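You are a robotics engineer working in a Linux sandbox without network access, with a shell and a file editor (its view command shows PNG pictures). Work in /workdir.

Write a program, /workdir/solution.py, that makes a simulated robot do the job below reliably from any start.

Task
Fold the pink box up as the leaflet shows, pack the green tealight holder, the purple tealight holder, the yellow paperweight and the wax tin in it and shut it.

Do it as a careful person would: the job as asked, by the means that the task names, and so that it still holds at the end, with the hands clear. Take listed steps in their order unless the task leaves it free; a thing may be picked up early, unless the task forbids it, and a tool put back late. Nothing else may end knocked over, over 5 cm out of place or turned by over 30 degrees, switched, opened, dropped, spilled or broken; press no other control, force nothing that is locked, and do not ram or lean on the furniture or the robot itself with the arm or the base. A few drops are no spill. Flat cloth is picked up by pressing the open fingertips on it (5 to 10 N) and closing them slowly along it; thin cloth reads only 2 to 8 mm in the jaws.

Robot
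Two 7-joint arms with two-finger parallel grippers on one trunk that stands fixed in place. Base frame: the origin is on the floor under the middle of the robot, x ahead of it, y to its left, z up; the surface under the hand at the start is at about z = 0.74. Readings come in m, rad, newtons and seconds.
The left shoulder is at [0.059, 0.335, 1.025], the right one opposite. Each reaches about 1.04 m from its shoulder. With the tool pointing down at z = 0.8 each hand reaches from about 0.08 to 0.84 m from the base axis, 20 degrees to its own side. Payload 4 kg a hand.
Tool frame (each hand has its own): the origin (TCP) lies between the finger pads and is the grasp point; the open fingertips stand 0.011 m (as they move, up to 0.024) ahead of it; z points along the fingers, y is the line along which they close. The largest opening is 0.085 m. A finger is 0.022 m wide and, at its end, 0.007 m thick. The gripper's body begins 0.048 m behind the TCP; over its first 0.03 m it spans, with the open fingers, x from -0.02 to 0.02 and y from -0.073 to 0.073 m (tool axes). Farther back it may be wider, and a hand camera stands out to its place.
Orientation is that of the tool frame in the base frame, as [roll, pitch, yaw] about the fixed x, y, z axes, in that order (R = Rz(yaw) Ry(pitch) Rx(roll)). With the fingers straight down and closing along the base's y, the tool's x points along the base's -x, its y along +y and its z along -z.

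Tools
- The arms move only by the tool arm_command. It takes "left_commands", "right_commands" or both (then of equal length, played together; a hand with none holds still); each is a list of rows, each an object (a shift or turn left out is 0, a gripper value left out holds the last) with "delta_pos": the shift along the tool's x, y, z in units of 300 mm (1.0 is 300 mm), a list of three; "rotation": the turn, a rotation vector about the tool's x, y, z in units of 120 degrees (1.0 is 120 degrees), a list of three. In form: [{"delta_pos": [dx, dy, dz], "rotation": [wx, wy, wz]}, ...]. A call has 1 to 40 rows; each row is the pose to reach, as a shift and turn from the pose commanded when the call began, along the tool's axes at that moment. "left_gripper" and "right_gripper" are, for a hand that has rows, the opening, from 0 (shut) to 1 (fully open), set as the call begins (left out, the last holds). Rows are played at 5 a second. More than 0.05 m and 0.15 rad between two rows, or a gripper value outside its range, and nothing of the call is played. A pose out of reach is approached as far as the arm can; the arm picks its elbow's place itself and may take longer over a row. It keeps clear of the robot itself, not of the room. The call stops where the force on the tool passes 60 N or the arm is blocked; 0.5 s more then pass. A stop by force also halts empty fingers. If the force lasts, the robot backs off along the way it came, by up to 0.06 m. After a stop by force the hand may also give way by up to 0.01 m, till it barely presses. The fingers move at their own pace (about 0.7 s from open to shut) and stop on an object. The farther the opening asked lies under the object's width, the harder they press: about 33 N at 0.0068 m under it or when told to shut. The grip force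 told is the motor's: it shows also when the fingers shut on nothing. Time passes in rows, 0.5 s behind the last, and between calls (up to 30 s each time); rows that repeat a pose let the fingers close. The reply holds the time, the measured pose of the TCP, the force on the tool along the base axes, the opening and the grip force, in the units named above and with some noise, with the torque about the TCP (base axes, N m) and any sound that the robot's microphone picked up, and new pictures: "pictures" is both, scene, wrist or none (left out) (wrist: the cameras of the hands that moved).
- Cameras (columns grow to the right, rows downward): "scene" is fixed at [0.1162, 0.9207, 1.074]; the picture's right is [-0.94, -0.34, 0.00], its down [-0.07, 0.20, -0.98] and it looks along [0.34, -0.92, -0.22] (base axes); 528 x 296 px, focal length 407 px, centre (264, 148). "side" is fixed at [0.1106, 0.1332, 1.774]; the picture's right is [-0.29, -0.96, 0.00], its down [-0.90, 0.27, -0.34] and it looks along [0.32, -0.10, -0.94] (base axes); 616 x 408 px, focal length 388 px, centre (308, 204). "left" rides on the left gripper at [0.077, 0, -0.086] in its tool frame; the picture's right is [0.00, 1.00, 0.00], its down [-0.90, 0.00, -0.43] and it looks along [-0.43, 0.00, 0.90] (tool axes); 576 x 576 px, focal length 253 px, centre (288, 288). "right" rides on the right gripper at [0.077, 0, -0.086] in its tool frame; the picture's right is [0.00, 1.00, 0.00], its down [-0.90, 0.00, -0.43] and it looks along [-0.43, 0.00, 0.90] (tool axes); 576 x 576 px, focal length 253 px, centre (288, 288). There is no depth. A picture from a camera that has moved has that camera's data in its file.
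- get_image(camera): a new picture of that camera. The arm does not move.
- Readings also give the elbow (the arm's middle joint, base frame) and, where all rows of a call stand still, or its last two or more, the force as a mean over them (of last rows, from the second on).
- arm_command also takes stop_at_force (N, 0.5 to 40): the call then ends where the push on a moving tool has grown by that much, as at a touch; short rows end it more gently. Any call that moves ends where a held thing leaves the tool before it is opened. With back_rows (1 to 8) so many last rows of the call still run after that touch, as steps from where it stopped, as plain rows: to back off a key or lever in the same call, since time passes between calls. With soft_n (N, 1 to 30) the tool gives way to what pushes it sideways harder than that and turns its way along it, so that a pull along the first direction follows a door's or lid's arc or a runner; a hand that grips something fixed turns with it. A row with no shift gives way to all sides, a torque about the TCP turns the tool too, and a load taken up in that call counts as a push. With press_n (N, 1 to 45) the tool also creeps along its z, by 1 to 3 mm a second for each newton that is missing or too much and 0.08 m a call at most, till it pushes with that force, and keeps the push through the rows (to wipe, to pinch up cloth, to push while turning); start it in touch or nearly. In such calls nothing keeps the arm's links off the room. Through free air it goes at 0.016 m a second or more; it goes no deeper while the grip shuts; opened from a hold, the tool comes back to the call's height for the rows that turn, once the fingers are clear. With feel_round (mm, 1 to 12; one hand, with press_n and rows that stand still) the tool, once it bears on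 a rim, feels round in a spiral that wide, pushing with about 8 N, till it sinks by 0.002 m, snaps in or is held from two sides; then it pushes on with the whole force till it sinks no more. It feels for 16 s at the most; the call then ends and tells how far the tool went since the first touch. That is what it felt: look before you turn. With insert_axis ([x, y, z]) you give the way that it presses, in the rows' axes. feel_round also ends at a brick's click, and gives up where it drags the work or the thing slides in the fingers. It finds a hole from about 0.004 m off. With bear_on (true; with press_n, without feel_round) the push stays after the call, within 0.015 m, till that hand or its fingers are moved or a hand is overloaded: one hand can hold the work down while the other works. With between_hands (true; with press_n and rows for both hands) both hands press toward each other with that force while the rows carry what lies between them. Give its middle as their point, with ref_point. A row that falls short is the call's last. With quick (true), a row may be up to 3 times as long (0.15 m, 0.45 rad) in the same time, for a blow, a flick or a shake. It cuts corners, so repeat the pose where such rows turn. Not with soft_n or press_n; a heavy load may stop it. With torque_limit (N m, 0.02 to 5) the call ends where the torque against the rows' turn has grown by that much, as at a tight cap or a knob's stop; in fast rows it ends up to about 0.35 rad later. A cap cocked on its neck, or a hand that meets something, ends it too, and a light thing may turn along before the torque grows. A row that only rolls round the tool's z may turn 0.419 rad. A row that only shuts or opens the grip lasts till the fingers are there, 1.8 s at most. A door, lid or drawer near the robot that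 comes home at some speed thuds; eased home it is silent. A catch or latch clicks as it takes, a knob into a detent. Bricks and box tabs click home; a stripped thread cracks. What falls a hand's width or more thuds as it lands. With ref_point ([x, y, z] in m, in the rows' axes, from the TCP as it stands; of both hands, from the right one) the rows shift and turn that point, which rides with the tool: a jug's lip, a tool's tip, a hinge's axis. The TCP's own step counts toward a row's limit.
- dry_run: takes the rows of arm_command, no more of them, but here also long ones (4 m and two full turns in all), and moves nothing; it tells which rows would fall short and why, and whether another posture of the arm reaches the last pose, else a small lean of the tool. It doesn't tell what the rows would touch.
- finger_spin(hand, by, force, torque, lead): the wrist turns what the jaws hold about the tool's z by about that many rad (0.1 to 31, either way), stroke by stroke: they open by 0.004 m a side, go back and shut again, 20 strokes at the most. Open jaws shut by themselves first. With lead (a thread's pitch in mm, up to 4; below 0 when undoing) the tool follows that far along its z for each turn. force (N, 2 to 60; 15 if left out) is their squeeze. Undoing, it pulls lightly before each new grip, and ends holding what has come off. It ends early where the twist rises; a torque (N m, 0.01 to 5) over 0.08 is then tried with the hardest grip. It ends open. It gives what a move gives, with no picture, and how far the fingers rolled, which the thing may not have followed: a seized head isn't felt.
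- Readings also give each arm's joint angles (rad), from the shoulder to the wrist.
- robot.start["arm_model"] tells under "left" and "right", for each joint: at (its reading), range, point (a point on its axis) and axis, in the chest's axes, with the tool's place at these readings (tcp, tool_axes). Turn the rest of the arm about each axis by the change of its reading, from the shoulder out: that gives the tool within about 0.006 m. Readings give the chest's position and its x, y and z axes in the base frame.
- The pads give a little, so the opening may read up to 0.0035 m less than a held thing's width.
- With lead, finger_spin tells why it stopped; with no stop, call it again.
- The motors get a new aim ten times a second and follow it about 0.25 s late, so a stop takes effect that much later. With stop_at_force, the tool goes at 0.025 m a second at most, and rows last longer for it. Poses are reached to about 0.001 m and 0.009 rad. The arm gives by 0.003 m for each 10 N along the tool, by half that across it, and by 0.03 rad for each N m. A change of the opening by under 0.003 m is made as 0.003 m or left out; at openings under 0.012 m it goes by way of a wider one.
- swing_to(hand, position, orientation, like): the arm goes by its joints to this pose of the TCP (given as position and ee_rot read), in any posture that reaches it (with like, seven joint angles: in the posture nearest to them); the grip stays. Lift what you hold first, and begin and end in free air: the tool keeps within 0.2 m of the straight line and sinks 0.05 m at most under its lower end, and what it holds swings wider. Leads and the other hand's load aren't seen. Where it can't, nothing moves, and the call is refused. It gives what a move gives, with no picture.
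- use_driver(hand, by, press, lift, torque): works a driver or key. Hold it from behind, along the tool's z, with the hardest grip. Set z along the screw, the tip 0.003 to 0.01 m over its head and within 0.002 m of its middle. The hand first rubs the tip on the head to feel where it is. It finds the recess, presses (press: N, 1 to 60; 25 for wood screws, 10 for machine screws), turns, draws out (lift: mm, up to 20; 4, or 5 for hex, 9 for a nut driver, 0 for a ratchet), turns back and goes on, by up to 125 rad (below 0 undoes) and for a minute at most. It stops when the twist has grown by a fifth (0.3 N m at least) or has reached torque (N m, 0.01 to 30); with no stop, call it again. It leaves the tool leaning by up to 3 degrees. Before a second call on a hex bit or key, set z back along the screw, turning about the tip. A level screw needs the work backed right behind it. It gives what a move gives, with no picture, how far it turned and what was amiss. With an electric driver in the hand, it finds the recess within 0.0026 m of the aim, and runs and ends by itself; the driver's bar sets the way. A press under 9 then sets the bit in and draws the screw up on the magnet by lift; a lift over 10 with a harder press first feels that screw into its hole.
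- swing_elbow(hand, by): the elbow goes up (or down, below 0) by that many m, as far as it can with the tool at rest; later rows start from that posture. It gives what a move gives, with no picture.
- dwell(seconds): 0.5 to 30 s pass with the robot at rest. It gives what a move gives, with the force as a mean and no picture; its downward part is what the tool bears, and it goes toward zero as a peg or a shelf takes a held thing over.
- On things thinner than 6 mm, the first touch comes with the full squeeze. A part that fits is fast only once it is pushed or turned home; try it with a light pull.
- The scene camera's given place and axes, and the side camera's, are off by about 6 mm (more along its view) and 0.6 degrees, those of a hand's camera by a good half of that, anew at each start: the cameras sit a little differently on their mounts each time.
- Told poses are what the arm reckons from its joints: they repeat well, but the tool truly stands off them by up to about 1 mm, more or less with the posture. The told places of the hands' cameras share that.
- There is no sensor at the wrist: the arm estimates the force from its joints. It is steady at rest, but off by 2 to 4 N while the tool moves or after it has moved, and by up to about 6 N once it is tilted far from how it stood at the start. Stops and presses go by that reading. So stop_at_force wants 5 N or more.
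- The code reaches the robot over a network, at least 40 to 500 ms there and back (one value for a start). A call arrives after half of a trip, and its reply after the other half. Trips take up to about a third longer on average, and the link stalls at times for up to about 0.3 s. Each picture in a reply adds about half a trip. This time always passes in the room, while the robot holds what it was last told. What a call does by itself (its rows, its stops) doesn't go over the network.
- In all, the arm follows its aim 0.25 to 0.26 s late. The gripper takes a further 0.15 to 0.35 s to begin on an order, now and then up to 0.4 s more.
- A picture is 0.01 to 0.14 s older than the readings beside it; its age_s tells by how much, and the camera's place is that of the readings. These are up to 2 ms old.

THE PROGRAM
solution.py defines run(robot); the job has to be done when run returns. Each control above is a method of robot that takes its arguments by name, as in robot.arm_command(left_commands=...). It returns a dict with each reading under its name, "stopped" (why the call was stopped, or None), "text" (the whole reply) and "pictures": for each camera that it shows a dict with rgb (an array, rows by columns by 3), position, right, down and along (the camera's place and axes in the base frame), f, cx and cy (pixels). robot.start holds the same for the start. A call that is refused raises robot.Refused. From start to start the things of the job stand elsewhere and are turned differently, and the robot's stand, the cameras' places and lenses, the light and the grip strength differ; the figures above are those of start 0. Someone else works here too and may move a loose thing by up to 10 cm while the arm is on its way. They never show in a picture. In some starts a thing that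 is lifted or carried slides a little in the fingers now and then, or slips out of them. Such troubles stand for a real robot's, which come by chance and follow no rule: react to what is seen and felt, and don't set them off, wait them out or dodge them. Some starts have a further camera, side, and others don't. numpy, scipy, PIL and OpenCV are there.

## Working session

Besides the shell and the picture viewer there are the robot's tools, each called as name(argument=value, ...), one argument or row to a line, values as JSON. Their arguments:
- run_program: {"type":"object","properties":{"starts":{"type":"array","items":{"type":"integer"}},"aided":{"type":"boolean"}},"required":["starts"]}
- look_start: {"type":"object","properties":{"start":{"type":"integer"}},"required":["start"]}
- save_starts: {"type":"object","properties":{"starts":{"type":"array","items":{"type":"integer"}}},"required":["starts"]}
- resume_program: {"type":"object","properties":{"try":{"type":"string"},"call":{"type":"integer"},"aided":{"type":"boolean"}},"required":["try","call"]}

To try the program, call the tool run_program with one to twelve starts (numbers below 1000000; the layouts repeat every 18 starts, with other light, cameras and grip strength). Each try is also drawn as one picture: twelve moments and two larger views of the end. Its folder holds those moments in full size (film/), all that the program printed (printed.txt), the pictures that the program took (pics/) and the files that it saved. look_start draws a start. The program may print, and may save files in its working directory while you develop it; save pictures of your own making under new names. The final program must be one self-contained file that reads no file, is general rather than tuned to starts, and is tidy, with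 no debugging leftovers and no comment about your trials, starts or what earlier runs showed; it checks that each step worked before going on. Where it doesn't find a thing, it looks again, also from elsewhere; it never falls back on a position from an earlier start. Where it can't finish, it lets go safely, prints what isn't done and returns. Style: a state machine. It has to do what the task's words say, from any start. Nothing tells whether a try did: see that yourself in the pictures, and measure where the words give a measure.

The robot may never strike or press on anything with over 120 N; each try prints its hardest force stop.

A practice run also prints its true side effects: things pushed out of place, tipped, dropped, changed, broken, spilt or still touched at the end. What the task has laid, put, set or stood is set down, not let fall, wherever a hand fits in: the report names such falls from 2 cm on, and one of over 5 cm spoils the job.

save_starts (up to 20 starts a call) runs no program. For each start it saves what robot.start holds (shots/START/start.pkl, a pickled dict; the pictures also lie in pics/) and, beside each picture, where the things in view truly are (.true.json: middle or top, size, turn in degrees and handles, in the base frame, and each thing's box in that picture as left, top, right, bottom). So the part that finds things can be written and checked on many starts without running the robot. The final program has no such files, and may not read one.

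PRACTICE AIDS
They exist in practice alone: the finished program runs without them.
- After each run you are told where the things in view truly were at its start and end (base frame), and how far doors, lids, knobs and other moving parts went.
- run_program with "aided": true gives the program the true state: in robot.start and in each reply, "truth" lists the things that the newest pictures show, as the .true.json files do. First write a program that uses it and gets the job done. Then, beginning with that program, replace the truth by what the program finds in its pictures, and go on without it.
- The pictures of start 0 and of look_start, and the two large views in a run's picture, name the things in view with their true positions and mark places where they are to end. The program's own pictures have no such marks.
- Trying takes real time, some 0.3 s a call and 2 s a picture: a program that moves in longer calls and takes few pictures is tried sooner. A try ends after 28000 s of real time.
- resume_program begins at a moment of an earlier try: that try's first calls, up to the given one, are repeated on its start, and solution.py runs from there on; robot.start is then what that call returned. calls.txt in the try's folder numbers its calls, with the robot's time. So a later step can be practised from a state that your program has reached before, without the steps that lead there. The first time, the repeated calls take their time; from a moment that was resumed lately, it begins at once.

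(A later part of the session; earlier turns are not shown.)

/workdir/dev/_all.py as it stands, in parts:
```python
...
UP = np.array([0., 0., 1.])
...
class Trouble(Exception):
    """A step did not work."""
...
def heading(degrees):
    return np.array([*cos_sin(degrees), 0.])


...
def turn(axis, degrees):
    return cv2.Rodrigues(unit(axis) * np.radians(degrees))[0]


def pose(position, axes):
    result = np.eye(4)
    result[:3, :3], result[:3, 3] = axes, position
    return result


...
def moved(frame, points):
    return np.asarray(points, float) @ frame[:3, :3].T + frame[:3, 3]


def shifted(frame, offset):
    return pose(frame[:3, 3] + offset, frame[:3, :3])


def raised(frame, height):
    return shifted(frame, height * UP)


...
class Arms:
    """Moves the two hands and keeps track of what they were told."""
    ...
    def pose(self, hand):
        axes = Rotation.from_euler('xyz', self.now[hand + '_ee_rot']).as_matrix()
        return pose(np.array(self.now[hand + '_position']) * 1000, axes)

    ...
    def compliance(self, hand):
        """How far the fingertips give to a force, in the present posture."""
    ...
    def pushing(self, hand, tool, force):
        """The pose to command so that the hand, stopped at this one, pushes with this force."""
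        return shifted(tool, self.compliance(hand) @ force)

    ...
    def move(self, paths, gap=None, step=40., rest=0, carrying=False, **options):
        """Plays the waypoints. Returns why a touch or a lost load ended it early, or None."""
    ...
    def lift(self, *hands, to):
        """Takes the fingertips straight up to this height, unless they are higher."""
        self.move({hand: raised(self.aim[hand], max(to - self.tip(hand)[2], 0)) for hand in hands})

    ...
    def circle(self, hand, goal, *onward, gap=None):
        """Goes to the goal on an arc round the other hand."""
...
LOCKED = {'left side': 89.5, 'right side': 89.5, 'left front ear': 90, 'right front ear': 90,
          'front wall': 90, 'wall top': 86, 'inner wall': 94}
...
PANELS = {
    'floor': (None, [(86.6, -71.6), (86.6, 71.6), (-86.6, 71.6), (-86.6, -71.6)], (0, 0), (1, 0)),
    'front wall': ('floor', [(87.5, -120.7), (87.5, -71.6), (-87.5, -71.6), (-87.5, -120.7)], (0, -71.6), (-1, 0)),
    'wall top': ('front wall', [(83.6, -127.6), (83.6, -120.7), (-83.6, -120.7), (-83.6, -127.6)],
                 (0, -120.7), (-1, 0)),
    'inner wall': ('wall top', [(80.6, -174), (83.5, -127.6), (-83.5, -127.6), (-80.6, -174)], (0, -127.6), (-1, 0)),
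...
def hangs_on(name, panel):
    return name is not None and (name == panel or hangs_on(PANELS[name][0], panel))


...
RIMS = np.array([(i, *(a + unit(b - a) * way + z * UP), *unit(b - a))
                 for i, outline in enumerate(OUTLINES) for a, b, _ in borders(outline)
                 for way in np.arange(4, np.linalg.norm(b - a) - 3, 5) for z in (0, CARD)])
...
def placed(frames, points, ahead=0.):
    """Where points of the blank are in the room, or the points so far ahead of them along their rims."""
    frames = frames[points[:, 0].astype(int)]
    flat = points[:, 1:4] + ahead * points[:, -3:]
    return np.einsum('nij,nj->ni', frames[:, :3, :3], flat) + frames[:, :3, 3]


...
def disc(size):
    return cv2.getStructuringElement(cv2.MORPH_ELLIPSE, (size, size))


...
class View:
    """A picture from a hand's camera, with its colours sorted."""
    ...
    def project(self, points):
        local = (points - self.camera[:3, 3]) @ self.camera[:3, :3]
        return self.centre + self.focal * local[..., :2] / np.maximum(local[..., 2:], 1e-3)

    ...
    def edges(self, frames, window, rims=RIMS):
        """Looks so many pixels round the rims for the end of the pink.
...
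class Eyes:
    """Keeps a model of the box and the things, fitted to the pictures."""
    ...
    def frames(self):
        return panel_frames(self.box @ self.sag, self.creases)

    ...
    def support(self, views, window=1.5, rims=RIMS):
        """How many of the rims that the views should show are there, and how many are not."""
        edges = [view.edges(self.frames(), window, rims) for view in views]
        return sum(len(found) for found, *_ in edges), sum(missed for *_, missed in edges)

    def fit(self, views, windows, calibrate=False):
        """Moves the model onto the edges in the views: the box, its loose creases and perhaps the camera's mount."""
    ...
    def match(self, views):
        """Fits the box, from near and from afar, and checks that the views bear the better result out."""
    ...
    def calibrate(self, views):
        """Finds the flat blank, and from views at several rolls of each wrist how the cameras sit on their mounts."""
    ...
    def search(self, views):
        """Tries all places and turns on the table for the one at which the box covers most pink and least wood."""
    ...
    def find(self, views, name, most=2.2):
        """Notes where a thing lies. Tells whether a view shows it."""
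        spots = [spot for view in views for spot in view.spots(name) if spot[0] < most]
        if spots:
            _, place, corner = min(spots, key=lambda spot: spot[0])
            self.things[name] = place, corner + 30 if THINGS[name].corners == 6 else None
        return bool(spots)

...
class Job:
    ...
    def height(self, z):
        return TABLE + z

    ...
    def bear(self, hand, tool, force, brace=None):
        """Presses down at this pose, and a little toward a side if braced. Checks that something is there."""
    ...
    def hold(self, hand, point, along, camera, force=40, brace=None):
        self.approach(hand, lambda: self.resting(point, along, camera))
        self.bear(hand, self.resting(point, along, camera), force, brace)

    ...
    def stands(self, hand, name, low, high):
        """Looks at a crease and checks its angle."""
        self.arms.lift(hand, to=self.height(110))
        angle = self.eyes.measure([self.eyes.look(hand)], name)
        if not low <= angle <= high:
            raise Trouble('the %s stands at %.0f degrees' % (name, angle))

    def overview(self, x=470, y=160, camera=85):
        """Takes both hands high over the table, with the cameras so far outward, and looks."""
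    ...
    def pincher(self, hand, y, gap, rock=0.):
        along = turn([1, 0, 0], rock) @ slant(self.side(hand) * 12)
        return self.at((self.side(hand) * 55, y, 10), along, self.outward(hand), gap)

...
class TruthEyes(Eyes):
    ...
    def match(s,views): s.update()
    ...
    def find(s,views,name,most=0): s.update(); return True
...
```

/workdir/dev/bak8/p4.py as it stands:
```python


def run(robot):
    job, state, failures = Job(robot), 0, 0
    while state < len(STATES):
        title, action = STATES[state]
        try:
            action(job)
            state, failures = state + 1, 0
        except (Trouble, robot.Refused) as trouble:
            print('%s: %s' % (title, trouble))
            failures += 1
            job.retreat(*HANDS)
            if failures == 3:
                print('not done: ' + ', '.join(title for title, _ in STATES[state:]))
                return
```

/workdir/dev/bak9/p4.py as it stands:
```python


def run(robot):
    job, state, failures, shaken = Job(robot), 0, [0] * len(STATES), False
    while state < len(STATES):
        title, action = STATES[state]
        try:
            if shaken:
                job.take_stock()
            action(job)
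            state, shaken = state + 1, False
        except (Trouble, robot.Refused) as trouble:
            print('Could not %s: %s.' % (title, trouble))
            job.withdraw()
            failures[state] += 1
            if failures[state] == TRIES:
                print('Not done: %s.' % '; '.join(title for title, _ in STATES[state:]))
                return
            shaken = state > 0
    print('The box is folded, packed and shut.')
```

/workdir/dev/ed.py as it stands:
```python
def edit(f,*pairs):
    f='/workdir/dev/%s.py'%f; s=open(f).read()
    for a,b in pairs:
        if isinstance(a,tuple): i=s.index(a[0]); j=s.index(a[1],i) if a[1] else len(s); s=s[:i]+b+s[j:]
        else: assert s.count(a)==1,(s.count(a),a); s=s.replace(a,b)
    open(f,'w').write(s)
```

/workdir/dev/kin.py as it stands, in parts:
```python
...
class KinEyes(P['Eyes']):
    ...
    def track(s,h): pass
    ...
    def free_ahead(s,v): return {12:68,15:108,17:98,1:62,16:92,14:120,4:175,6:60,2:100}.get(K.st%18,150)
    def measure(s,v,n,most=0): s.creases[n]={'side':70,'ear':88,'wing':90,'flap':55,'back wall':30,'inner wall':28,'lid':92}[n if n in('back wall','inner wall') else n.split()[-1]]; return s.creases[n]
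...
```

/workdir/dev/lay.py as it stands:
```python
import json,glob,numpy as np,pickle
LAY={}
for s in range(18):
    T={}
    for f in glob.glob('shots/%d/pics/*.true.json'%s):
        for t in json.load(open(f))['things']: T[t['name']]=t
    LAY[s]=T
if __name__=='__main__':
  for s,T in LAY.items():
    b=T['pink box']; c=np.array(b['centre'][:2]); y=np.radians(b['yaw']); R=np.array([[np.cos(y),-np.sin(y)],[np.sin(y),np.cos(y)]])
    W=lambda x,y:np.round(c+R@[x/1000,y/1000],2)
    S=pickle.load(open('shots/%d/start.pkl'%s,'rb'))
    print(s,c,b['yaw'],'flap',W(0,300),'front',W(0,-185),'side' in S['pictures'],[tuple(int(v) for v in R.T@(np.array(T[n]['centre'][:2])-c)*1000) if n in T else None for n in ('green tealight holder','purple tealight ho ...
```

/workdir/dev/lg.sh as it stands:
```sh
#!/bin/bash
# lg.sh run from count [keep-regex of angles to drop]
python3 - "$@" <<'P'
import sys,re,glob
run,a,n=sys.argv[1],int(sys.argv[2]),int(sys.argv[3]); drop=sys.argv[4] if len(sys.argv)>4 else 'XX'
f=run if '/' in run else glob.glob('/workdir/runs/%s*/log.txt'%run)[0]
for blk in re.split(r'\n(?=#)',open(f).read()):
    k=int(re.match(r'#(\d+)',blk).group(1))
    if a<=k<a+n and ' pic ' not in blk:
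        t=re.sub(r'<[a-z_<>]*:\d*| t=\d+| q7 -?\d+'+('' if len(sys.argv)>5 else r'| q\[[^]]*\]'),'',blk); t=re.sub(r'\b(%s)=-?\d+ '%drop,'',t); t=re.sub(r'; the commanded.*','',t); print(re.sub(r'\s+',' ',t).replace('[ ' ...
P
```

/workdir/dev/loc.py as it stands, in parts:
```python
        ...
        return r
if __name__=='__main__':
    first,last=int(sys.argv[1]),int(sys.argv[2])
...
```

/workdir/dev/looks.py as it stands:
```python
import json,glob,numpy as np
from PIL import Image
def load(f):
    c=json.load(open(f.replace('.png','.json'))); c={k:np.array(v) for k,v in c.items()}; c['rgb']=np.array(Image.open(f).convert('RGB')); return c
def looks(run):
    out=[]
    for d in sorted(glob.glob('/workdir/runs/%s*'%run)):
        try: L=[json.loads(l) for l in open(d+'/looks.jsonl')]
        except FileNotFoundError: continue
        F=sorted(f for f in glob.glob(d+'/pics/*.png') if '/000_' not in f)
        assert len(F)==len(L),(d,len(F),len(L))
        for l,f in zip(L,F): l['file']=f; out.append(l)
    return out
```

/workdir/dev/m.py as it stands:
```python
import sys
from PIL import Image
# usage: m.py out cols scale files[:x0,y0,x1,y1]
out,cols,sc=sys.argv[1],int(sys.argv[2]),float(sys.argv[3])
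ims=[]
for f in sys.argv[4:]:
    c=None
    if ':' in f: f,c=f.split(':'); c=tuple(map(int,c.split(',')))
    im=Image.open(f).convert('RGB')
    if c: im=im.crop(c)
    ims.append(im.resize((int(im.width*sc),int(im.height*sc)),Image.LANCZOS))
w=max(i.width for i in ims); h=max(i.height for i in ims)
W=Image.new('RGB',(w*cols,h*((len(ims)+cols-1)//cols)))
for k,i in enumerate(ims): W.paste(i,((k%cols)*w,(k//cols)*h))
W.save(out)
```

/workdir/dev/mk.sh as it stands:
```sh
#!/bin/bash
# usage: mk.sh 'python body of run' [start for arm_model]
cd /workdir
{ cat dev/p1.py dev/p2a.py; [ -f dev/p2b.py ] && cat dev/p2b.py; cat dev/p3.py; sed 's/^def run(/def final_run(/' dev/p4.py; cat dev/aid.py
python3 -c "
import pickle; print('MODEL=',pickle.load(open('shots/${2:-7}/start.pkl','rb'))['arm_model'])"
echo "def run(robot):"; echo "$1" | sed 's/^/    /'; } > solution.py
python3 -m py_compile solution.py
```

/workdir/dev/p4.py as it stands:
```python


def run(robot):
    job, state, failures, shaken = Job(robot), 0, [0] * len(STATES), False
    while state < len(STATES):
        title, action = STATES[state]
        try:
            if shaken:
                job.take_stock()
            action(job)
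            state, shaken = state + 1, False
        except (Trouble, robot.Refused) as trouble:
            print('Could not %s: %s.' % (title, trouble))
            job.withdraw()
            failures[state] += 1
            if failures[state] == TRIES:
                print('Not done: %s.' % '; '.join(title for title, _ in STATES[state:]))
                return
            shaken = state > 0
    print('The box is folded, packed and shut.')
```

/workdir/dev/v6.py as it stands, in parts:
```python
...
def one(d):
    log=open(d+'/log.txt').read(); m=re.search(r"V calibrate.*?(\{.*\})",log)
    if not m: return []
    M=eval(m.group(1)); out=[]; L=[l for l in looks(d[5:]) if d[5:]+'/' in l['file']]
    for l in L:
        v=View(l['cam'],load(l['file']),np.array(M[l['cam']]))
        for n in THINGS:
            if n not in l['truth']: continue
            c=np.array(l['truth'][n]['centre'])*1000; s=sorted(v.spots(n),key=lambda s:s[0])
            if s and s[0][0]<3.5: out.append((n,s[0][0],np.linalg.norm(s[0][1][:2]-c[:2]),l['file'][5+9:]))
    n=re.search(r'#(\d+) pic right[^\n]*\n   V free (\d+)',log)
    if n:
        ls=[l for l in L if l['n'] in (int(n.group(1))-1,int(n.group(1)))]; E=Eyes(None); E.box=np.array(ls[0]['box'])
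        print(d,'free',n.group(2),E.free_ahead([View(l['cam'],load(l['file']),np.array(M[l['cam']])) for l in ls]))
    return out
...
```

```bash
cd /workdir
D='Ls|Rs|LF|RF|LB|RB|fw|top|in|Lw|Rw'; L() { dev/lg.sh /workdir/runs/046_start$1/log.txt $2 $3 "$4" $5; }; L 0 261 2 "$D" q; L 5 193 2 "$D" q; grep -h "V free" runs/046*/log.txt | tr '\n' ' '; echo; L 3 146 45 'LB|RB'
```

```text
#261 bear:854 | r1 [-77.3 -67.9 60.2] F[-1 1 0] g0.0 q[9 70 -46 43 24 71 -19] flap=56 [0.576, 0.09, 0.742] 104.0 0
#262 bear:858 | r13 [-76.8 -67.8 54.3] F[-1 2 2] g0.0 q[6 68 -46 51 24 63 -20] flap=56 [0.576, 0.09, 0.741] 104.0 0 ! stops so far: 1 ! stopped in row 13 (right hand): the arm was blocked (hand on something outside) == 10 TROUBLE 
#193 bear:854 | r2 [27.4 158.8 12.1] F[-1 1 2] g0.0 q[17 68 -38 54 36 53 -121] [0.515, 0.054, 0.741] -74.0 0
#194 bear:858 | r13 [26.8 158.8 4.7] F[-1 1 3] g0.0 q[17 66 -34 59 36 46 -123] [0.516, 0.054, 0.742] -74.0 0 ! stops so far: 1 ! stopped in row 13 (right hand): the arm was blocked == 7 TROUBLE a move was stopped: stopped in row 1
   V free 20    V free 20    V free 166    V free 24    V free 114 
#146 lock_front:1119 | r8 [0.9 69.7 39.8] F[1 1 17] g88.1 Ls=92 Rs=92 LF=86 RF=87 in=30 [0.44, 0.017, 0.741] -95.0 0
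#147 lift:322 | l1 [-47.2 -68.5 82.7] F[-1 0 1] g0.0 Ls=92 Rs=92 LF=86 RF=87 in=30 [0.44, 0.017, 0.741] -95.0 0
#148 circle:380 | l5 [-31.1 -191.5 88.5] F[0 0 1] g0.0 Ls=92 Rs=92 LF=86 RF=87 in=30 [0.44, 0.017, 0.741] -95.0 0
#149 lock_front:1123 | l2 [-30.5 -191.8 8.1] F[-1 0 1] g0.0 Ls=92 Rs=92 LF=86 RF=87 in=30 [0.44, 0.017, 0.741] -95.0 0
#150 lock_front:1124 | l34 [-31.2 -29.8 31.6] F[1 0 5] g0.0 Ls=92 Rs=92 LF=90 RF=90 fw=85 top=11 in=122 [0.44, 0.017, 0.741] -95.0 0
#151 let_go:872 | r2 [0.9 69.7 42.2] F[2 3 4] g86.4 Ls=91 Rs=91 LF=89 RF=89 fw=85 top=11 in=123 [0.44, 0.017, 0.741] -96.0 0
#152 lift:322 | r2 [1.1 68.9 99.1] F[1 1 1] g84.7 Ls=89 Rs=89 LF=89 RF=89 fw=85 top=10 in=123 [0.439, 0.017, 0.741] -96.0 0
#153 circle:380 | r11 [263.8 22.9 203.1] F[1 0 1] g84.7 Ls=89 Rs=89 LF=89 RF=89 fw=85 top=9 in=124 [0.438, 0.018, 0.741] -95.0 0
#154 swing_to right Ls=89 Rs=89 LF=89 RF=89 fw=86 top=9 in=124 [0.438, 0.018, 0.741] -95.0 0
#155 circle:380 | r9 [55.5 -52.2 100.3] F[2 1 3] g61.9 Ls=89 Rs=89 LF=89 RF=89 fw=86 top=8 in=124 [0.437, 0.018, 0.741] -95.0 0
#157 approach:848 | r1 [56.3 -53. 99.7] F[1 1 2] g61.9 Ls=89 Rs=89 LF=89 RF=89 fw=86 top=8 in=124 [0.437, 0.018, 0.741] -95.0 0
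#158 seat_tabs:1136 | r5 [55.2 -52.5 10.9] F[2 1 1] g61.9 Ls=89 Rs=89 LF=89 RF=89 fw=86 top=8 in=124 [0.437, 0.018, 0.741] -95.0 0
#159 seat_tabs:1138 | r4 [55.2 -54.3 10.5] F[1 0 3] g43.9 Ls=89 Rs=89 LF=89 RF=89 fw=86 top=8 in=124 [0.437, 0.018, 0.741] -95.0 0
#160 seat_tabs:1138 | r4 [55.3 -59.1 10.4] F[2 2 2] g31.3 Ls=90 Rs=90 LF=90 RF=90 fw=90 top=7 in=140 bw=-1 [0.436, 0.017, 0.743] -96.0 1
#161 seat_tabs:1138 | r4 [55.3 -64.2 10.8] F[2 0 2] g27.2 Ls=90 Rs=90 LF=90 RF=90 fw=90 top=15 in=138 bw=-1 [0.433, 0.018, 0.746] -95.0 2
#162 seat_tabs:1140 | l6 [-31.7 -64.2 71.3] F[1 -1 -1] g0.0 Ls=90 Rs=90 LF=90 RF=90 fw=91 top=35 in=130 [0.437, 0.016, 0.743] -96.0 1
#163 seat_tabs:1142 | r8 [55.7 -66. 10. ] F[1 1 1] g9.2 Ls=90 Rs=90 LF=90 RF=90 fw=91 top=57 in=122 [0.44, 0.016, 0.744] -96.0 1
#164 seat_tabs:1147 | r1 [55.7 -67.2 10.8] F[1 2 1] g9.2 Ls=90 Rs=90 LF=90 RF=90 fw=91 top=58 in=122 [0.438, 0.016, 0.745] -96.0 1
#165 bear:854 | l1 [-30.7 -65. 62.4] F[0 0 0] g0.0 Ls=90 Rs=90 LF=90 RF=90 fw=91 top=58 in=121 [0.439, 0.016, 0.745] -96.0 1
#166 bear:858 | l8 [-31. -64.9 54.1] F[4 3 34] g0.0 Ls=90 Rs=90 LF=90 RF=90 fw=90 top=60 in=120 [0.438, 0.016, 0.743] -96.0 1
#167 grip:318 | r4 [55.1 -67.5 9.3] F[0 3 3] g11.6 Ls=88 Rs=88 LF=90 RF=90 fw=90 top=70 in=107 [0.438, 0.017, 0.742] -96.0 1
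#168 grip:318 | r4 [55.9 -67.8 8.3] F[1 2 1] g13.6 Ls=88 Rs=88 LF=90 RF=90 fw=90 top=70 in=107 bw=-1 [0.438, 0.017, 0.743] -96.0 1
#169 grip:318 | r4 [55.8 -67.4 8.5] F[1 1 1] g11.2 Ls=88 Rs=88 LF=90 RF=90 fw=90 top=70 in=108 [0.438, 0.017, 0.742] -96.0 1
#170 let_go:872 | l4 [-31.8 -64. 59.1] F[1 0 -1] g0.0 Ls=88 Rs=88 LF=90 RF=90 fw=90 top=69 in=111 [0.438, 0.017, 0.742] -96.0 0
#171 seat_tabs:1160 | r4 [55.2 -65.3 10.8] F[1 1 3] g25.2 Ls=87 Rs=87 LF=90 RF=90 fw=89 top=52 in=108 [0.434, 0.017, 0.741] -97.0 0
#172 seat_tabs:1142 | r8 [55.8 -67. 9.9] F[0 1 2] g9.2 Ls=88 Rs=88 LF=90 RF=90 fw=91 top=58 in=121 bw=-1 [0.439, 0.017, 0.742] -96.0 1
#173 seat_tabs:1147 | r1 [55.9 -67. 9.9] F[0 1 2] g9.2 Ls=88 Rs=88 LF=90 RF=90 fw=90 top=59 in=121 bw=-1 [0.439, 0.017, 0.742] -96.0 1
#174 bear:854 | l1 [-31.2 -64.4 62.3] F[1 0 -1] g0.0 Ls=88 Rs=88 LF=90 RF=90 fw=90 top=59 in=121 bw=-1 [0.439, 0.017, 0.742] -96.0 1
#175 bear:858 | l8 [-31.8 -64.5 53.7] F[4 2 33] g0.0 Ls=88 Rs=88 LF=90 RF=90 fw=90 top=60 in=119 bw=-1 [0.439, 0.017, 0.743] -96.0 1
#176 grip:318 | r4 [55.9 -66.9 10.2] F[1 2 3] g10.9 Ls=88 Rs=88 LF=90 RF=90 fw=90 top=70 in=108 bw=-1 [0.439, 0.017, 0.743] -96.0 1
#177 grip:318 | r4 [56.1 -67.4 10.3] F[2 2 2] g14.3 Ls=88 Rs=88 LF=90 RF=90 fw=90 top=70 in=108 bw=-1 [0.438, 0.017, 0.744] -96.0 2
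#178 grip:318 | r4 [56.3 -67.3 10.3] F[2 3 1] g10.9 Ls=88 Rs=88 LF=90 RF=90 fw=90 top=70 in=108 bw=-1 [0.438, 0.017, 0.742] -96.0 1
#179 let_go:872 | l4 [-31.8 -62.9 58.5] F[2 -2 0] g0.0 Ls=88 Rs=88 LF=90 RF=90 fw=90 top=65 in=114 [0.438, 0.017, 0.742] -96.0 0
#180 seat_tabs:1160 | r4 [56. -65.4 10.1] F[3 2 2] g25.8 Ls=87 Rs=87 LF=90 RF=90 fw=89 top=52 in=107 [0.433, 0.018, 0.741] -96.0 0
#181 seat_tabs:1142 | r8 [55.7 -66.8 9.6] F[1 2 1] g9.2 Ls=88 Rs=88 LF=90 RF=90 fw=90 top=58 in=121 [0.439, 0.019, 0.742] -96.0 1
#182 seat_tabs:1147 | r1 [55.7 -67.8 9.5] F[1 1 1] g9.2 Ls=88 Rs=88 LF=90 RF=90 fw=90 top=59 in=121 [0.438, 0.019, 0.742] -96.0 1
#183 bear:854 | l1 [-30.7 -64.2 61.8] F[2 -1 -1] g0.0 Ls=88 Rs=88 LF=90 RF=90 fw=90 top=59 in=120 [0.438, 0.019, 0.742] -96.0 0
#184 bear:858 | l8 [-31. -65. 53.9] F[2 3 33] g0.0 Ls=88 Rs=88 LF=90 RF=90 fw=90 top=60 in=119 [0.438, 0.019, 0.742] -96.0 1
#185 grip:318 | r4 [56.2 -67.5 9.7] F[1 1 0] g10.5 Ls=88 Rs=88 LF=90 RF=90 fw=90 top=70 in=109 [0.438, 0.019, 0.742] -96.0 1
#186 grip:318 | r4 [56.3 -67.8 9.9] F[0 2 0] g14.3 Ls=88 Rs=88 LF=90 RF=90 fw=90 top=70 in=108 [0.438, 0.019, 0.742] -96.0 1
#187 grip:318 | r4 [56.2 -67.7 10. ] F[0 3 0] g10.5 Ls=88 Rs=88 LF=90 RF=90 fw=90 top=70 in=109 [0.438, 0.019, 0.742] -96.0 1
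#188 let_go:872 | l4 [-31.1 -63.2 59. ] F[2 0 -1] g0.0 Ls=88 Rs=88 LF=90 RF=90 fw=90 top=65 in=114 [0.438, 0.019, 0.742] -96.0 0
#189 seat_tabs:1160 | r4 [55.8 -65.2 9.9] F[2 2 2] g25.5 Ls=87 Rs=87 LF=90 RF=90 fw=89 top=52 in=107 [0.434, 0.019, 0.741] -97.0 0
#190 seat_tabs:1161 | r4 [55.9 -52.8 9.7] F[2 0 2] g62.6 Ls=82 Rs=82 LF=85 RF=85 fw=61 top=35 in=73 [0.448, 0.02, 0.741] -95.0 0 == 5 TROUBLE the tabs do not click into their slots
```

```bash
cd /workdir; for s in 0 1 4 5 7; do echo "-- $s"; n=$(grep -a "seat_tabs:1142" runs/046_start$s/log.txt | head -1 | sed 's/#\([0-9]*\).*/\1/'); e=$(grep -a "seat_tabs:115[5-8]" runs/046_start$s/log.txt | head -1 | sed 's/#\([0-9]*\).*/\1/'); dev/lg.sh /workdir/runs/046_start$s/log.txt $n $((e-n)) 'LB|RB|LF|RF|Ls|bw' | grep -v "bear:854\|let_go" | sed 's/\[0\.[0-9]*, -*0\.[0-9]*, \(0\.[0-9]*\)\] -*[0-9.]* /\1 /; s/seat_tabs//' | cut -c1-125; done
```

```text
-- 0
#161 :1142 | r8 [-55.7 -65.4 10.1] F[0 2 1] g9.2 Rs=90 fw=91 top=58 in=122 0.745 1
#162 :1147 | r1 [-55.5 -66.5 9.8] F[-1 2 0] g9.2 Rs=90 fw=91 top=58 in=121 0.744 1
#164 bear:858 | l11 [29.6 -64.3 54.5] F[-3 -1 44] g0.0 Rs=90 fw=90 top=61 in=119 0.742 0
#165 grip:318 | r4 [-53.7 -66.7 14.2] F[0 6 1] g9.9 Rs=89 fw=90 top=91 in=90 0.742 0 ! heard: click, click
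-- 1
#167 :1142 | r8 [55.1 -64.8 10.1] F[0 0 -1] g9.1 Rs=88 fw=91 top=58 in=122 0.742 0
#168 :1147 | r1 [54.6 -65.9 10. ] F[0 0 -2] g9.1 Rs=88 fw=91 top=58 in=121 0.742 0
#170 bear:858 | l9 [-31.7 -65.2 54.3] F[1 1 40] g0.0 Rs=88 fw=90 top=60 in=120 0.742 1
#171 grip:318 | r4 [54.8 -66.3 9.9] F[-1 -1 0] g9.1 Rs=89 fw=90 top=76 in=104 0.742 0
#172 grip:318 | r4 [55.3 -65.8 10. ] F[0 0 -1] g13.7 Rs=89 fw=90 top=87 in=93 0.743 1 ! heard: click, click
-- 4
#164 :1142 | r8 [55.1 -66.6 9.9] F[-2 -1 1] g28.5 Rs=89 fw=90 top=15 in=137 0.746 2
#165 :1146 | r3 [55.3 -66.5 10. ] F[-2 -3 1] g27.5 Rs=89 fw=90 top=16 in=136 0.753 8
#166 :1146 | r3 [54.6 -66.5 10.6] F[-2 -3 1] g25.9 Rs=89 fw=90 top=19 in=136 0.758 12
#167 :1146 | r4 [55.3 -65.7 10.9] F[-3 -5 4] g24.0 Rs=90 fw=91 top=25 in=134 0.744 2
#168 :1147 | r1 [55.2 -66.8 9.9] F[-1 -2 1] g17.3 Rs=90 fw=91 top=39 in=130 0.746 0
#169 :1160 | r4 [55. -65.5 10.2] F[-1 -2 1] g25.3 Rs=88 fw=90 top=34 in=125 0.741 0
#170 :1142 | r8 [55.1 -66.7 10.1] F[-3 -2 2] g9.6 Rs=89 fw=91 top=56 in=123 0.742 0
#171 :1147 | r1 [55.1 -66.6 10.1] F[-2 -1 2] g9.3 Rs=89 fw=91 top=58 in=122 0.742 0
#173 bear:858 | l9 [-32.2 -65.2 54. ] F[2 3 40] g0.0 Rs=89 fw=90 top=60 in=120 0.742 1
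#174 grip:318 | r4 [55.3 -67.4 10.3] F[-2 -1 2] g9.9 Rs=89 fw=90 top=88 in=93 0.743 1 ! heard: click, click
-- 5
#164 :1142 | l8 [-55.8 -65.7 8.7] F[1 0 0] g9.2 Rs=89 fw=91 top=58 in=122 0.743 0
#165 :1147 | l1 [-55.8 -67. 8.4] F[1 0 0] g9.2 Rs=89 fw=91 top=58 in=121 0.743 0
#167 bear:858 | r9 [32.9 -64.3 54. ] F[-3 4 34] g0.0 Rs=89 fw=90 top=60 in=120 0.742 1
#168 grip:318 | l4 [-56. -66.8 9.6] F[2 0 1] g10.8 Rs=88 fw=90 top=70 in=109 0.742 0
#169 grip:318 | l4 [-56. -67.1 8.6] F[2 0 0] g14.0 Rs=88 fw=90 top=70 in=108 0.742 1
#170 grip:318 | l4 [-56.1 -67. 8.9] F[2 1 1] g10.8 Rs=88 fw=90 top=70 in=109 0.742 1
#172 :1160 | l4 [-55.5 -64.4 9.8] F[2 0 1] g25.2 Rs=87 fw=89 top=52 in=107 0.741 0
#173 :1142 | l8 [-55.7 -65.8 9.2] F[2 0 0] g9.2 Rs=88 fw=91 top=58 in=121 0.742 1
#174 :1147 | l1 [-55.9 -66.8 9.1] F[2 1 0] g9.2 Rs=88 fw=91 top=58 in=121 0.742 1
#176 bear:858 | r9 [32.9 -64.5 53.9] F[1 3 37] g0.0 Rs=88 fw=90 top=60 in=120 0.742 1
#177 grip:318 | l4 [-55.8 -67.2 9.1] F[1 0 -1] g9.6 Rs=89 fw=90 top=87 in=94 0.742 1 ! heard: click, click
-- 7
#163 :1142 | l8 [-56. -66.5 9.8] F[0 1 -1] g15.0 Rs=90 fw=91 top=44 in=128 0.746 1
#164 :1146 | l3 [-55.8 -66.4 10. ] F[0 1 -2] g9.2 Rs=90 fw=91 top=57 in=122 0.753 7
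#165 :1147 | l1 [-55.7 -67.1 10.4] F[-1 0 -1] g9.2 Rs=90 fw=91 top=58 in=121 0.746 1
#167 bear:858 | r9 [31.6 -64.1 54.7] F[-3 0 35] g0.0 Rs=90 fw=90 top=60 in=119 0.743 1
#168 grip:318 | l4 [-55.4 -68.3 10.5] F[0 0 1] g9.5 Rs=89 fw=90 top=84 in=97 0.742 0 ! heard: click, click
```

```bash
cd /workdir; cat > /tmp/c.py <<'E'
import sys,glob,pickle; sys.path.insert(0,'dev')
exec(''.join(open('dev/%s.py'%p).read() for p in ('p1',)))
out=[]
for d in glob.glob('runs/04[56]*'):
    S=pickle.load(open('shots/%s/start.pkl'%d.split('start')[1],'rb'))
    class R: start=S
    A=Arms(R)
    for blk in re.split(r'\n(?=#)',open(d+'/log.txt').read()):
        m=re.match(r'#(\d+) t=\d+ bear:85[28]<(\w+):\d+<(\w+).*?\| ([lr])(\d+) \[(.*?)\] F\[(.*?)\] g\S+ q\[(.*?)\]',blk)
        if not m: continue
        h={'l':'left','r':'right'}[m.group(4)]; q=np.radians(list(map(float,m.group(8).split()))); A.now[h+'_joint angles']=q
        M=A.model[h]; ch=A.chest
        for p,a,c in zip(np.array(M['point'])*1000,M['axis'],np.degrees(q-M['at'])): s=turn(a,c); ch=ch@pose(p-s@p,s)
        T=ch@pose(np.array(M['tcp'])*1000,np.array(M['tool_axes']).T); A.tip=lambda h:moved(T,[0,0,24]); C=A.compliance(h); f={'fold_ears':30,'shut_lid':22,'lock_front':44 if m.group(2)=='seat_tabs' else 40}.get(m.group(3),40)
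        out.append((round(np.linalg.norm(C@[0,0,f]),1),f,m.group(7).split()[-1],m.group(5),m.group(3),'BLOCKED' if 'blocked' in blk else ''))
for o in sorted(out)[-14:]: print(*o)
E
python3 /tmp/c.py; cat > /tmp/c.py <<'E'
import sys; sys.path.insert(0,'dev')
exec(''.join(open('dev/%s.py'%p).read() for p in ('p1','p2a','p2b')))
from looks import *
ims=[]
for r in ('046_start1','046_start5'):
    log=open('runs/%s/log.txt'%r).read(); n=int(re.search(r'#(\d+) pic right[^\n]*\n   V free',log).group(1))
    for l in [l for l in looks(r) if r+'/' in l['file'] and l['n'] in (n-1,n)]:
        c=load(l['file']); v=View(l['cam'],c,np.zeros(6)); im=c['rgb'].copy()
        for x in (-88,-44,0,44,88):
            p=v.project(moved(np.array(l['box']),[(x,-71.6-w,0) for w in range(20,180,8)]))
            for q in p: cv2.circle(im,tuple(np.int32(q)),1,(255,0,0),-1)
        ims.append(im[130:450,:])
Image.fromarray(np.vstack([np.hstack(ims[:2]),np.hstack(ims[2:])])).save('/tmp/a.png')
E
python3 /tmp/c.py
```

```text
33.8 40 42 11 fold_side 
35.0 44 42 11 lock_front 
35.1 44 44 11 lock_front 
35.7 40 37 10 fold_wing 
36.0 40 39 10 fold_flap 
37.3 40 42 11 lock_front 
37.5 40 44 11 lock_front 
39.1 40 2 13 raise_back BLOCKED
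39.1 40 42 12 fold_side 
39.2 40 39 12 fold_side 
39.5 40 40 13 fold_wing 
39.6 40 4 13 raise_back BLOCKED
45.9 40 3 13 fold_wing BLOCKED
45.9 40 4 13 fold_wing BLOCKED
```

View /tmp/a.png

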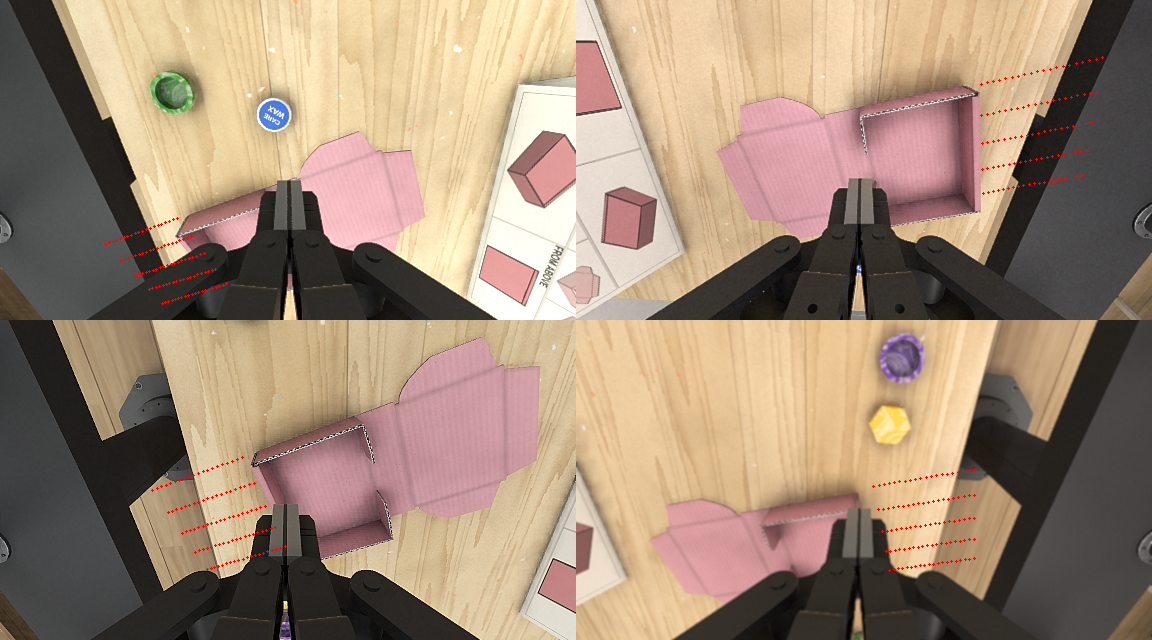

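```bash
cd /workdir; grep -ah "V measure" runs/046_start[01457]/log.txt | awk '{ if ($3=="FAIL" || ($3>88.5) || ($3>15 && $3<52)) print }' | grep -v "in-\|in+" | cut -c14-90 | sed 's/\(\.[0-9]\)[0-9]* /\1 /' | tr '\n' '|'; echo; grep -a -A40 "^#404" runs/046_start4/log.txt | grep -a "V \|==" | cut -c1-120; python3 - <<'E'
import sys; sys.path.insert(0,'dev')
exec(''.join(open('dev/%s.py'%p).read() for p in ('p1','p2a','p2b')))
from looks import *
ims=[]
for r,n in (('046_start1',209),('046_start4',404),('046_start7',401)):
    l=[l for l in looks(r) if r+'/' in l['file'] and n-4<=l['n']<=n][-1]; print(l['n'],l['file']); ims.append(load(l['file'])['rgb'][60:460,88:488])
Image.fromarray(np.hstack(ims)).save('/tmp/a.png')
E
```

```text
28.7 [-0.8 -2.3] 0.6 sup(88, 0) |91.0 [ 0.2 -1.3] 0.4 sup(213, 2) |90.7 [1.7 0.4] 0.7 sup(214, 3) |95.7 [ 0.2 -0.7] 0.5 sup(221, 8) |28.7 [ 0.8 -0.5] 0.3 sup(90, 0) |FAIL [1.2 1.4] 0.3 sup(134, 52) Lw-90|89.9 [0.9 0.6] -0.4 sup(398, 1) |95.5 [ 0.7 -0.3] -0.3 sup(203, 1) |90.9 [0.1 0.3] -0.2 sup(210, 0) |29.1 [ 0.8 -0.9] 0.3 sup(218, 2) bw+29|90.6 [-0.4 -0.3] -0.4 sup(149, 7) |89.3 [-1.7  1. ] 0.2 sup(256, 7) |30.8 [-1.5  0.3] 0.1 sup(94, 1) |90.9 [ 1.4 -0.2] 0.9 sup(195, 1) |91.7 [-0.9  1.8] -0.5 sup(212, 0) |28.9 [1.2 0.4] 0.8 sup(210, 2) |FAIL [2.7 3.1] -0.2 sup(15, 105) |89.5 [-0.6  3.3] -0.4 sup(238, 27) bw-5 lid-10|97.8 [-2.4  0.7] -0.0 sup(126, 3) lid+4 Lw-21|88.8 [0.5 1.1] 0.3 sup(256, 8) |29.7 [-0.7  0.8] 0.6 sup(100, 0) |88.6 [2.6 0.8] 0.3 sup(150, 2) |31.5 [0.5 1.5] 0.7 sup(94, 1) |90.6 [-0.2 -0.1] 0.4 sup(203, 2) |90.4 [2.6 1.7] -0.3 sup(213, 1) |29.1 [-0.   0.1] -0.3 sup(222, 3) bw+29|90.6 [1.1 0.4] 0.4 sup(151, 7) |
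   V measure FAIL [2.7 3.1] -0.2 sup(15, 105) 
   == 15 TROUBLE the lid is not seen
   V measure 84.84633722996912 [-0.6  3.3] -0.4 sup(214, 24) bw-5
   V measure 82.48028137271987 [-0.6  3.3] -0.4 sup(238, 25) bw-5 lid-10
   V measure 89.56879665857869 [-0.6  3.3] -0.4 sup(238, 27) bw-5 lid-10
   V match  [-0.6  3.3] -0.5 sup(237, 27) bw-6 lid-10
   V find gre NOT FOUND
   V find pur NOT FOUND
   V find yel NOT FOUND
   V find wax NOT FOUND
   == stock done
209 /workdir/runs/046_start1/pics/250_left.png
404 /workdir/runs/046_start4/pics/456_left.png
399 /workdir/runs/046_start7/pics/451_left.png
```

View /tmp/a.png

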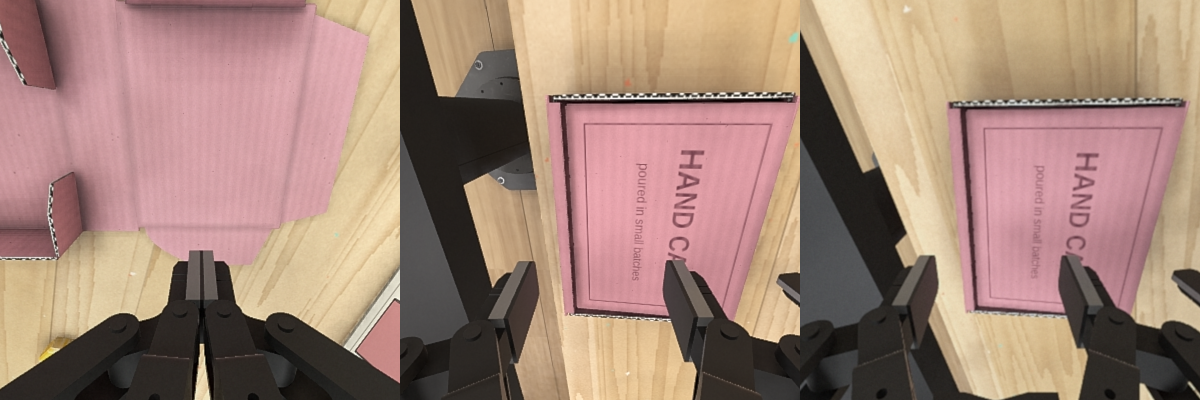

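```bash
cd /workdir; python3 dev/m.py /tmp/a.png 1 1 runs/046_start1/pics/250_left.png:0,0,576,200
```

```text
(no output)
```

View /tmp/a.png

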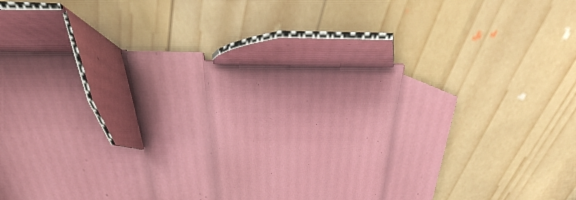

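```bash
cd /workdir; cat > /tmp/e.py <<'E'
import sys; sys.path.insert(0,'dev')
from ed import edit
edit('p2b',("cv2.MORPH_OPEN, disc(11))","cv2.MORPH_OPEN, disc(15))"),("light > .86 *","light > .85 *"))
edit('p1',("TABLE = 740.","MOST_LAG = 36.          # an arm that lags farther behind its aim counts as blocked\nTABLE = 740."),
("""        return shifted(tool, self.compliance(hand) @ force)
""","""        lag = self.compliance(hand) @ force
        return shifted(tool, lag / max(np.linalg.norm(lag) / MOST_LAG, 1))
"""))
edit('p3',("side * 25, y - 30","side * 40, y - 30"),
(("    def bear(","    def hold("),'''    def bear(self, hand, tool, force, brace=None):
        """Presses down at this pose, and a little toward a side if braced. Checks that something is there."""
        arms = self.arms
        arms.move({hand: raised(tool, 6)})
        self.pressing[hand] = tool
        arms.move({hand: [tool, arms.pushing(hand, tool, -.6 * force * UP)]}, step=5, rest=1)
        sunk = tool[2, 3] - arms.pose(hand)[2, 3]
        if not -4 < sunk < 3 + force / 20:
            raise Trouble('the %s hand finds no hold at the expected height' % hand)
        aside = 0 * UP if brace is None else 8 * self.eyes.box[:3, :3] @ heading(brace)
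        arms.move({hand: arms.pushing(hand, raised(tool, -sunk), aside - force * UP)}, step=5, rest=1)

'''),
("self.eyes.free_ahead(self.overview())","self.eyes.free_ahead(self.overview(350, 160, 0))"),
("eyes, views = self.eyes, self.overview()\n        for searching","eyes, views = self.eyes, self.overview() + self.overview(430, 200, 0)\n        for searching"),
("        for _ in range(3):\n            arms.move({hand: self.pincher(hand, -66, 15)}","        for force in (48, 48, 51, 51, 54, 54):\n            arms.move({hand: self.pincher(hand, -66, 15)}"),
("self.bear(presser, top, 44)","self.bear(presser, top, force)"),
("""        self.stands(hand, 'lid', 86, 100)
""","""        arms.lift(hand, to=self.height(110))
        eyes.track(hand)
        self.stands(hand, 'lid', 86, 100)
"""),
("""eyes.creases['back wall'] > 84 and eyes.creases['lid'] > 86:""","""eyes.creases['back wall'] > 84 and eyes.creases['back wall'] + eyes.creases['lid'] > 177:"""))
E
python3 /tmp/e.py; cat > /tmp/c.py <<'E'
import sys; sys.path.insert(0,'dev')
exec(''.join(open('dev/%s.py'%p).read() for p in ('p1','p2a','p2b')))
from looks import *
l=[l for l in looks('046_start1') if '_start1/' in l['file'] and l['n']==209][0]
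E=Eyes(None); E.box=np.array(l['box']); E.creases=dict(l['creases']); print(E.measure([View('left',load(l['file']),np.array([-0.86,3.0,5.41,0.05,0.25,0.06]))],'left wing'))
E
python3 /tmp/c.py; M=6 OMP_NUM_THREADS=1 python3 dev/kin.py 0 16 | grep -v "^[0-9]* t=[0-9]* | drag [0-9]*$" | cut -c1-200; D='Ls|Rs|LF|RF|LB|RB|fw|top|in|Lw|Rw'; for s in 1 4 7; do dev/lg.sh /workdir/runs/046_start$s/log.txt 280 40 "$D" | grep -A1 "raise_back.* [lr]40"; done; grep -ah "V match\|V find" runs/046_start*/log.txt | python3 -c "
import sys,re,numpy as np
for k in ('match','find'): pass
L=sys.stdin.read().split('\n')
for k in ('match','find'):
    E=[np.hypot(*map(float,m.group(1).split())) for l in L if k in l for m in [re.search(r'\[(.*?)\]',l)] if m]; print(k,len(E),np.percentile(E,[50,90,99,100]).round(1))"
```

```text
#308 raise_back:1270 | l40 [-39.7 149.7 177. ] F[1 0 2] g3.2 lid=5 flap=48 [0.379, -0.084, 0.743] -72.0 1
#309 raise_back:1270 | l5 [-40.1 190.5 149.8] F[-2 0 2] g3.2 lid=3 flap=56 [0.379, -0.084, 0.742] -72.0 1
#291 raise_back:1270 | l40 [-39.9 149. 177.7] F[0 1 -1] g2.9 lid=5 flap=48 [0.38, -0.031, 0.742] -93.0 1
#292 raise_back:1270 | l5 [-40.1 190.8 150.4] F[0 -1 0] g2.9 lid=3 flap=57 [0.38, -0.031, 0.742] -93.0 1
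#285 raise_back:1270 | l40 [-40.3 149.7 178.3] F[0 -1 -2] g3.1 lid=5 flap=48 [0.376, 0.047, 0.742] -102.0 0
#286 raise_back:1270 | l5 [-39.7 190.2 151.6] F[0 0 -1] g3.1 lid=3 flap=56 [0.376, 0.047, 0.742] -103.0 0
match 146 [1.2 2.9 3.5 3.8]
find 184 [2.2 4.  7.1 8.3]Traceback (most recent call last):
  File "/tmp/c.py", line 5, in <module>
    E=Eyes(None); E.box=np.array(l['box']); E.creases=dict(l['creases']); print(E.measure([View('left',load(l['file']),np.array([-0.86,3.0,5.41,0.05,0.25,0.06]))],'left wing'))
                                                                                ~~~~~~~~~^^^^^^^^^^^^^^^^^^^^^^^^^^^^^^^^^^^^^^^^^^^^^^^^^^^^^^^^^^^^^^^^^^^^^^^^^^^^^^^^^^^^^^
  File "<string>", line 716, in measure
Trouble: the left wing is not seen
```

```bash
cd /workdir; cat > /tmp/c.py <<'E'
import sys; sys.path.insert(0,'dev')
exec(''.join(open('dev/%s.py'%p).read() for p in ('p1','p2a','p2b')))
from looks import *
l=[l for l in looks('046_start1') if '_start1/' in l['file'] and l['n']==209][0]; w='left wing'
E=Eyes(None); E.box=np.array(l['box']); E.creases=dict(l['creases']); c=load(l['file']); v=View('left',c,np.array([-0.86,3.0,5.41,0.05,0.25,0.06]))
rims=RIMS[np.array([hangs_on(panel,w) for panel in PANELS])[RIMS[:,0].astype(int)]]
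o=[]
for a in np.arange(63,130,6.3):
    E.creases[w]=a; o.append('%d:%d/%d(%d/%d)'%(a,*E.support([v],4),*E.support([v],4,rims)))
print(' '.join(o)); E.creases[w]=90
im=c['rgb'].copy(); im[v.hidden>0,2]=255
r,p,nn,m=v.edges(E.frames(),4); im=cv2.resize(im[10:90,190:420],None,fx=4,fy=4,interpolation=cv2.INTER_CUBIC)
for q in v.project(placed(E.frames(),rims)): cv2.circle(im,tuple(np.int32((q+.5-(190,10))*4)),2,(0,0,255),-1)
for q in p: cv2.circle(im,tuple(np.int32((q+.5-(190,10))*4)),2,(0,255,0),-1)
Image.fromarray(im).save('/tmp/a.png')
E
python3 /tmp/c.py
```

```text
63:181/19(7/17) 69:182/24(8/22) 75:182/31(8/29) 81:182/28(8/26) 88:186/17(12/15) 94:185/17(11/15) 100:179/25(5/21) 107:174/31(0/29) 113:175/68(1/66) 119:175/67(1/65) 125:175/65(1/63)
```

View /tmp/a.png

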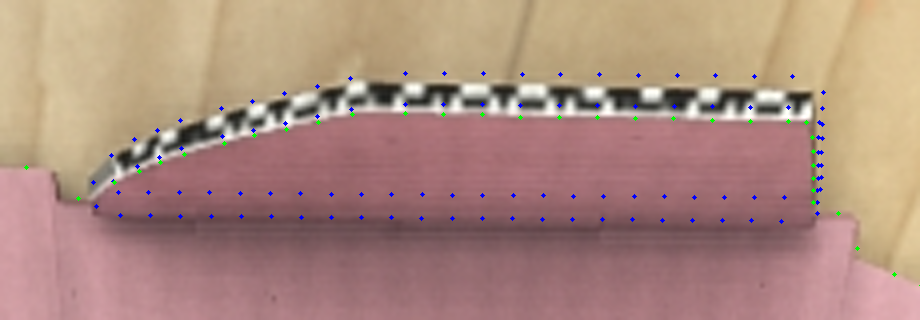

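```bash
cd /workdir; cat > /tmp/e.py <<'E'
import sys; sys.path.insert(0,'dev')
from ed import edit
edit('p2b',(("        before, scores = self.creases[name], {}","    def find("),'''        before, scores = (self.box, dict(self.creases)), {}
        for angle in np.arange(0, most, np.degrees(3 / lever)):
            self.creases[name] = angle
            scores[angle] = np.dot(self.support(views, 5), (1, -2))
        self.creases[name] = max(scores, key=scores.get)
        self.loose.add(name)
        self.fit(views, (6, 4, 2))
        found, missed = self.support(views, 3, rims)
        if found < 5 + missed:
            self.box, self.creases = before
            raise Trouble('the %s is not seen' % name)
        return self.creases[name]

'''))
E
python3 /tmp/e.py; cat > dev/v7.py <<'E'
"""replays every single-view measure of the given runs"""
import sys,re,time; sys.path.insert(0,'dev')
exec(''.join(open('dev/%s.py'%p).read() for p in ('p1','p2a','p2b')))
from looks import *
import glob
def one(d):
    log=open(d+'/log.txt').read(); m=re.search(r"V calibrate.*?(\{.*\})",log); out=[]
    if not m: return out
    M=eval(m.group(1)); L={l['n']:l for l in looks(d[5:]) if d[5:]+'/' in l['file']}
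    for blk in re.split(r'\n(?=#)',log):
        n=int(re.match(r'#(\d+)',blk).group(1))
        if 'V measure' not in blk or n-1 in L: continue
        l=L[n]; A={k[9:].replace('lid ',''):t['now'] for k,t in l['truth'].items() if 'now' in t}; C=l['creases']
        for name in [k for k in A if k in C and abs(A[k]-C[k])>20]:
            E=Eyes(None); E.box=np.array(l['box']); E.creases=dict(C); E.loose={k for k in C if 5<C[k] and k not in LOCKED}
            try: r=E.measure([View(l['cam'],load(l['file']),np.array(M[l['cam']]))],name)-A[name]
            except Trouble: r=99
            out.append((name.split(' ',1)[-1] if name[0] in 'lr' else name,round(r)))
    return out
if __name__=='__main__':
    from multiprocessing import Pool
    R=sum(Pool(2).map(one,[d for a in sys.argv[1:] for d in sorted(glob.glob('runs/%s*'%a))]),[])
    for n in sorted({r[0] for r in R}): print(n,sorted(r[1] for r in R if r[0]==n))
E
OMP_NUM_THREADS=1 python3 dev/v7.py 046
```

```text
back ear [-1, -1, -1, -1, -1, -1, 0, 0, 0, 0, 0, 0]
back wall [0]
flap [-1, 0, 0, 0]
front ear [0, 0, 0, 1, 1, 1, 1, 2, 2, 2, 2, 2]
inner wall [0, 0, 2, 2, 2, 3]
side [1, 1, 1, 1, 1, 1, 1, 1, 1, 1, 1, 1]
wing [-46, 1, 1, 1, 1, 1, 1, 1, 1]
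```

```bash
cd /workdir
dev/mk.sh 'dev_run(robot,tries=2)'
```

```text
(no output)
```

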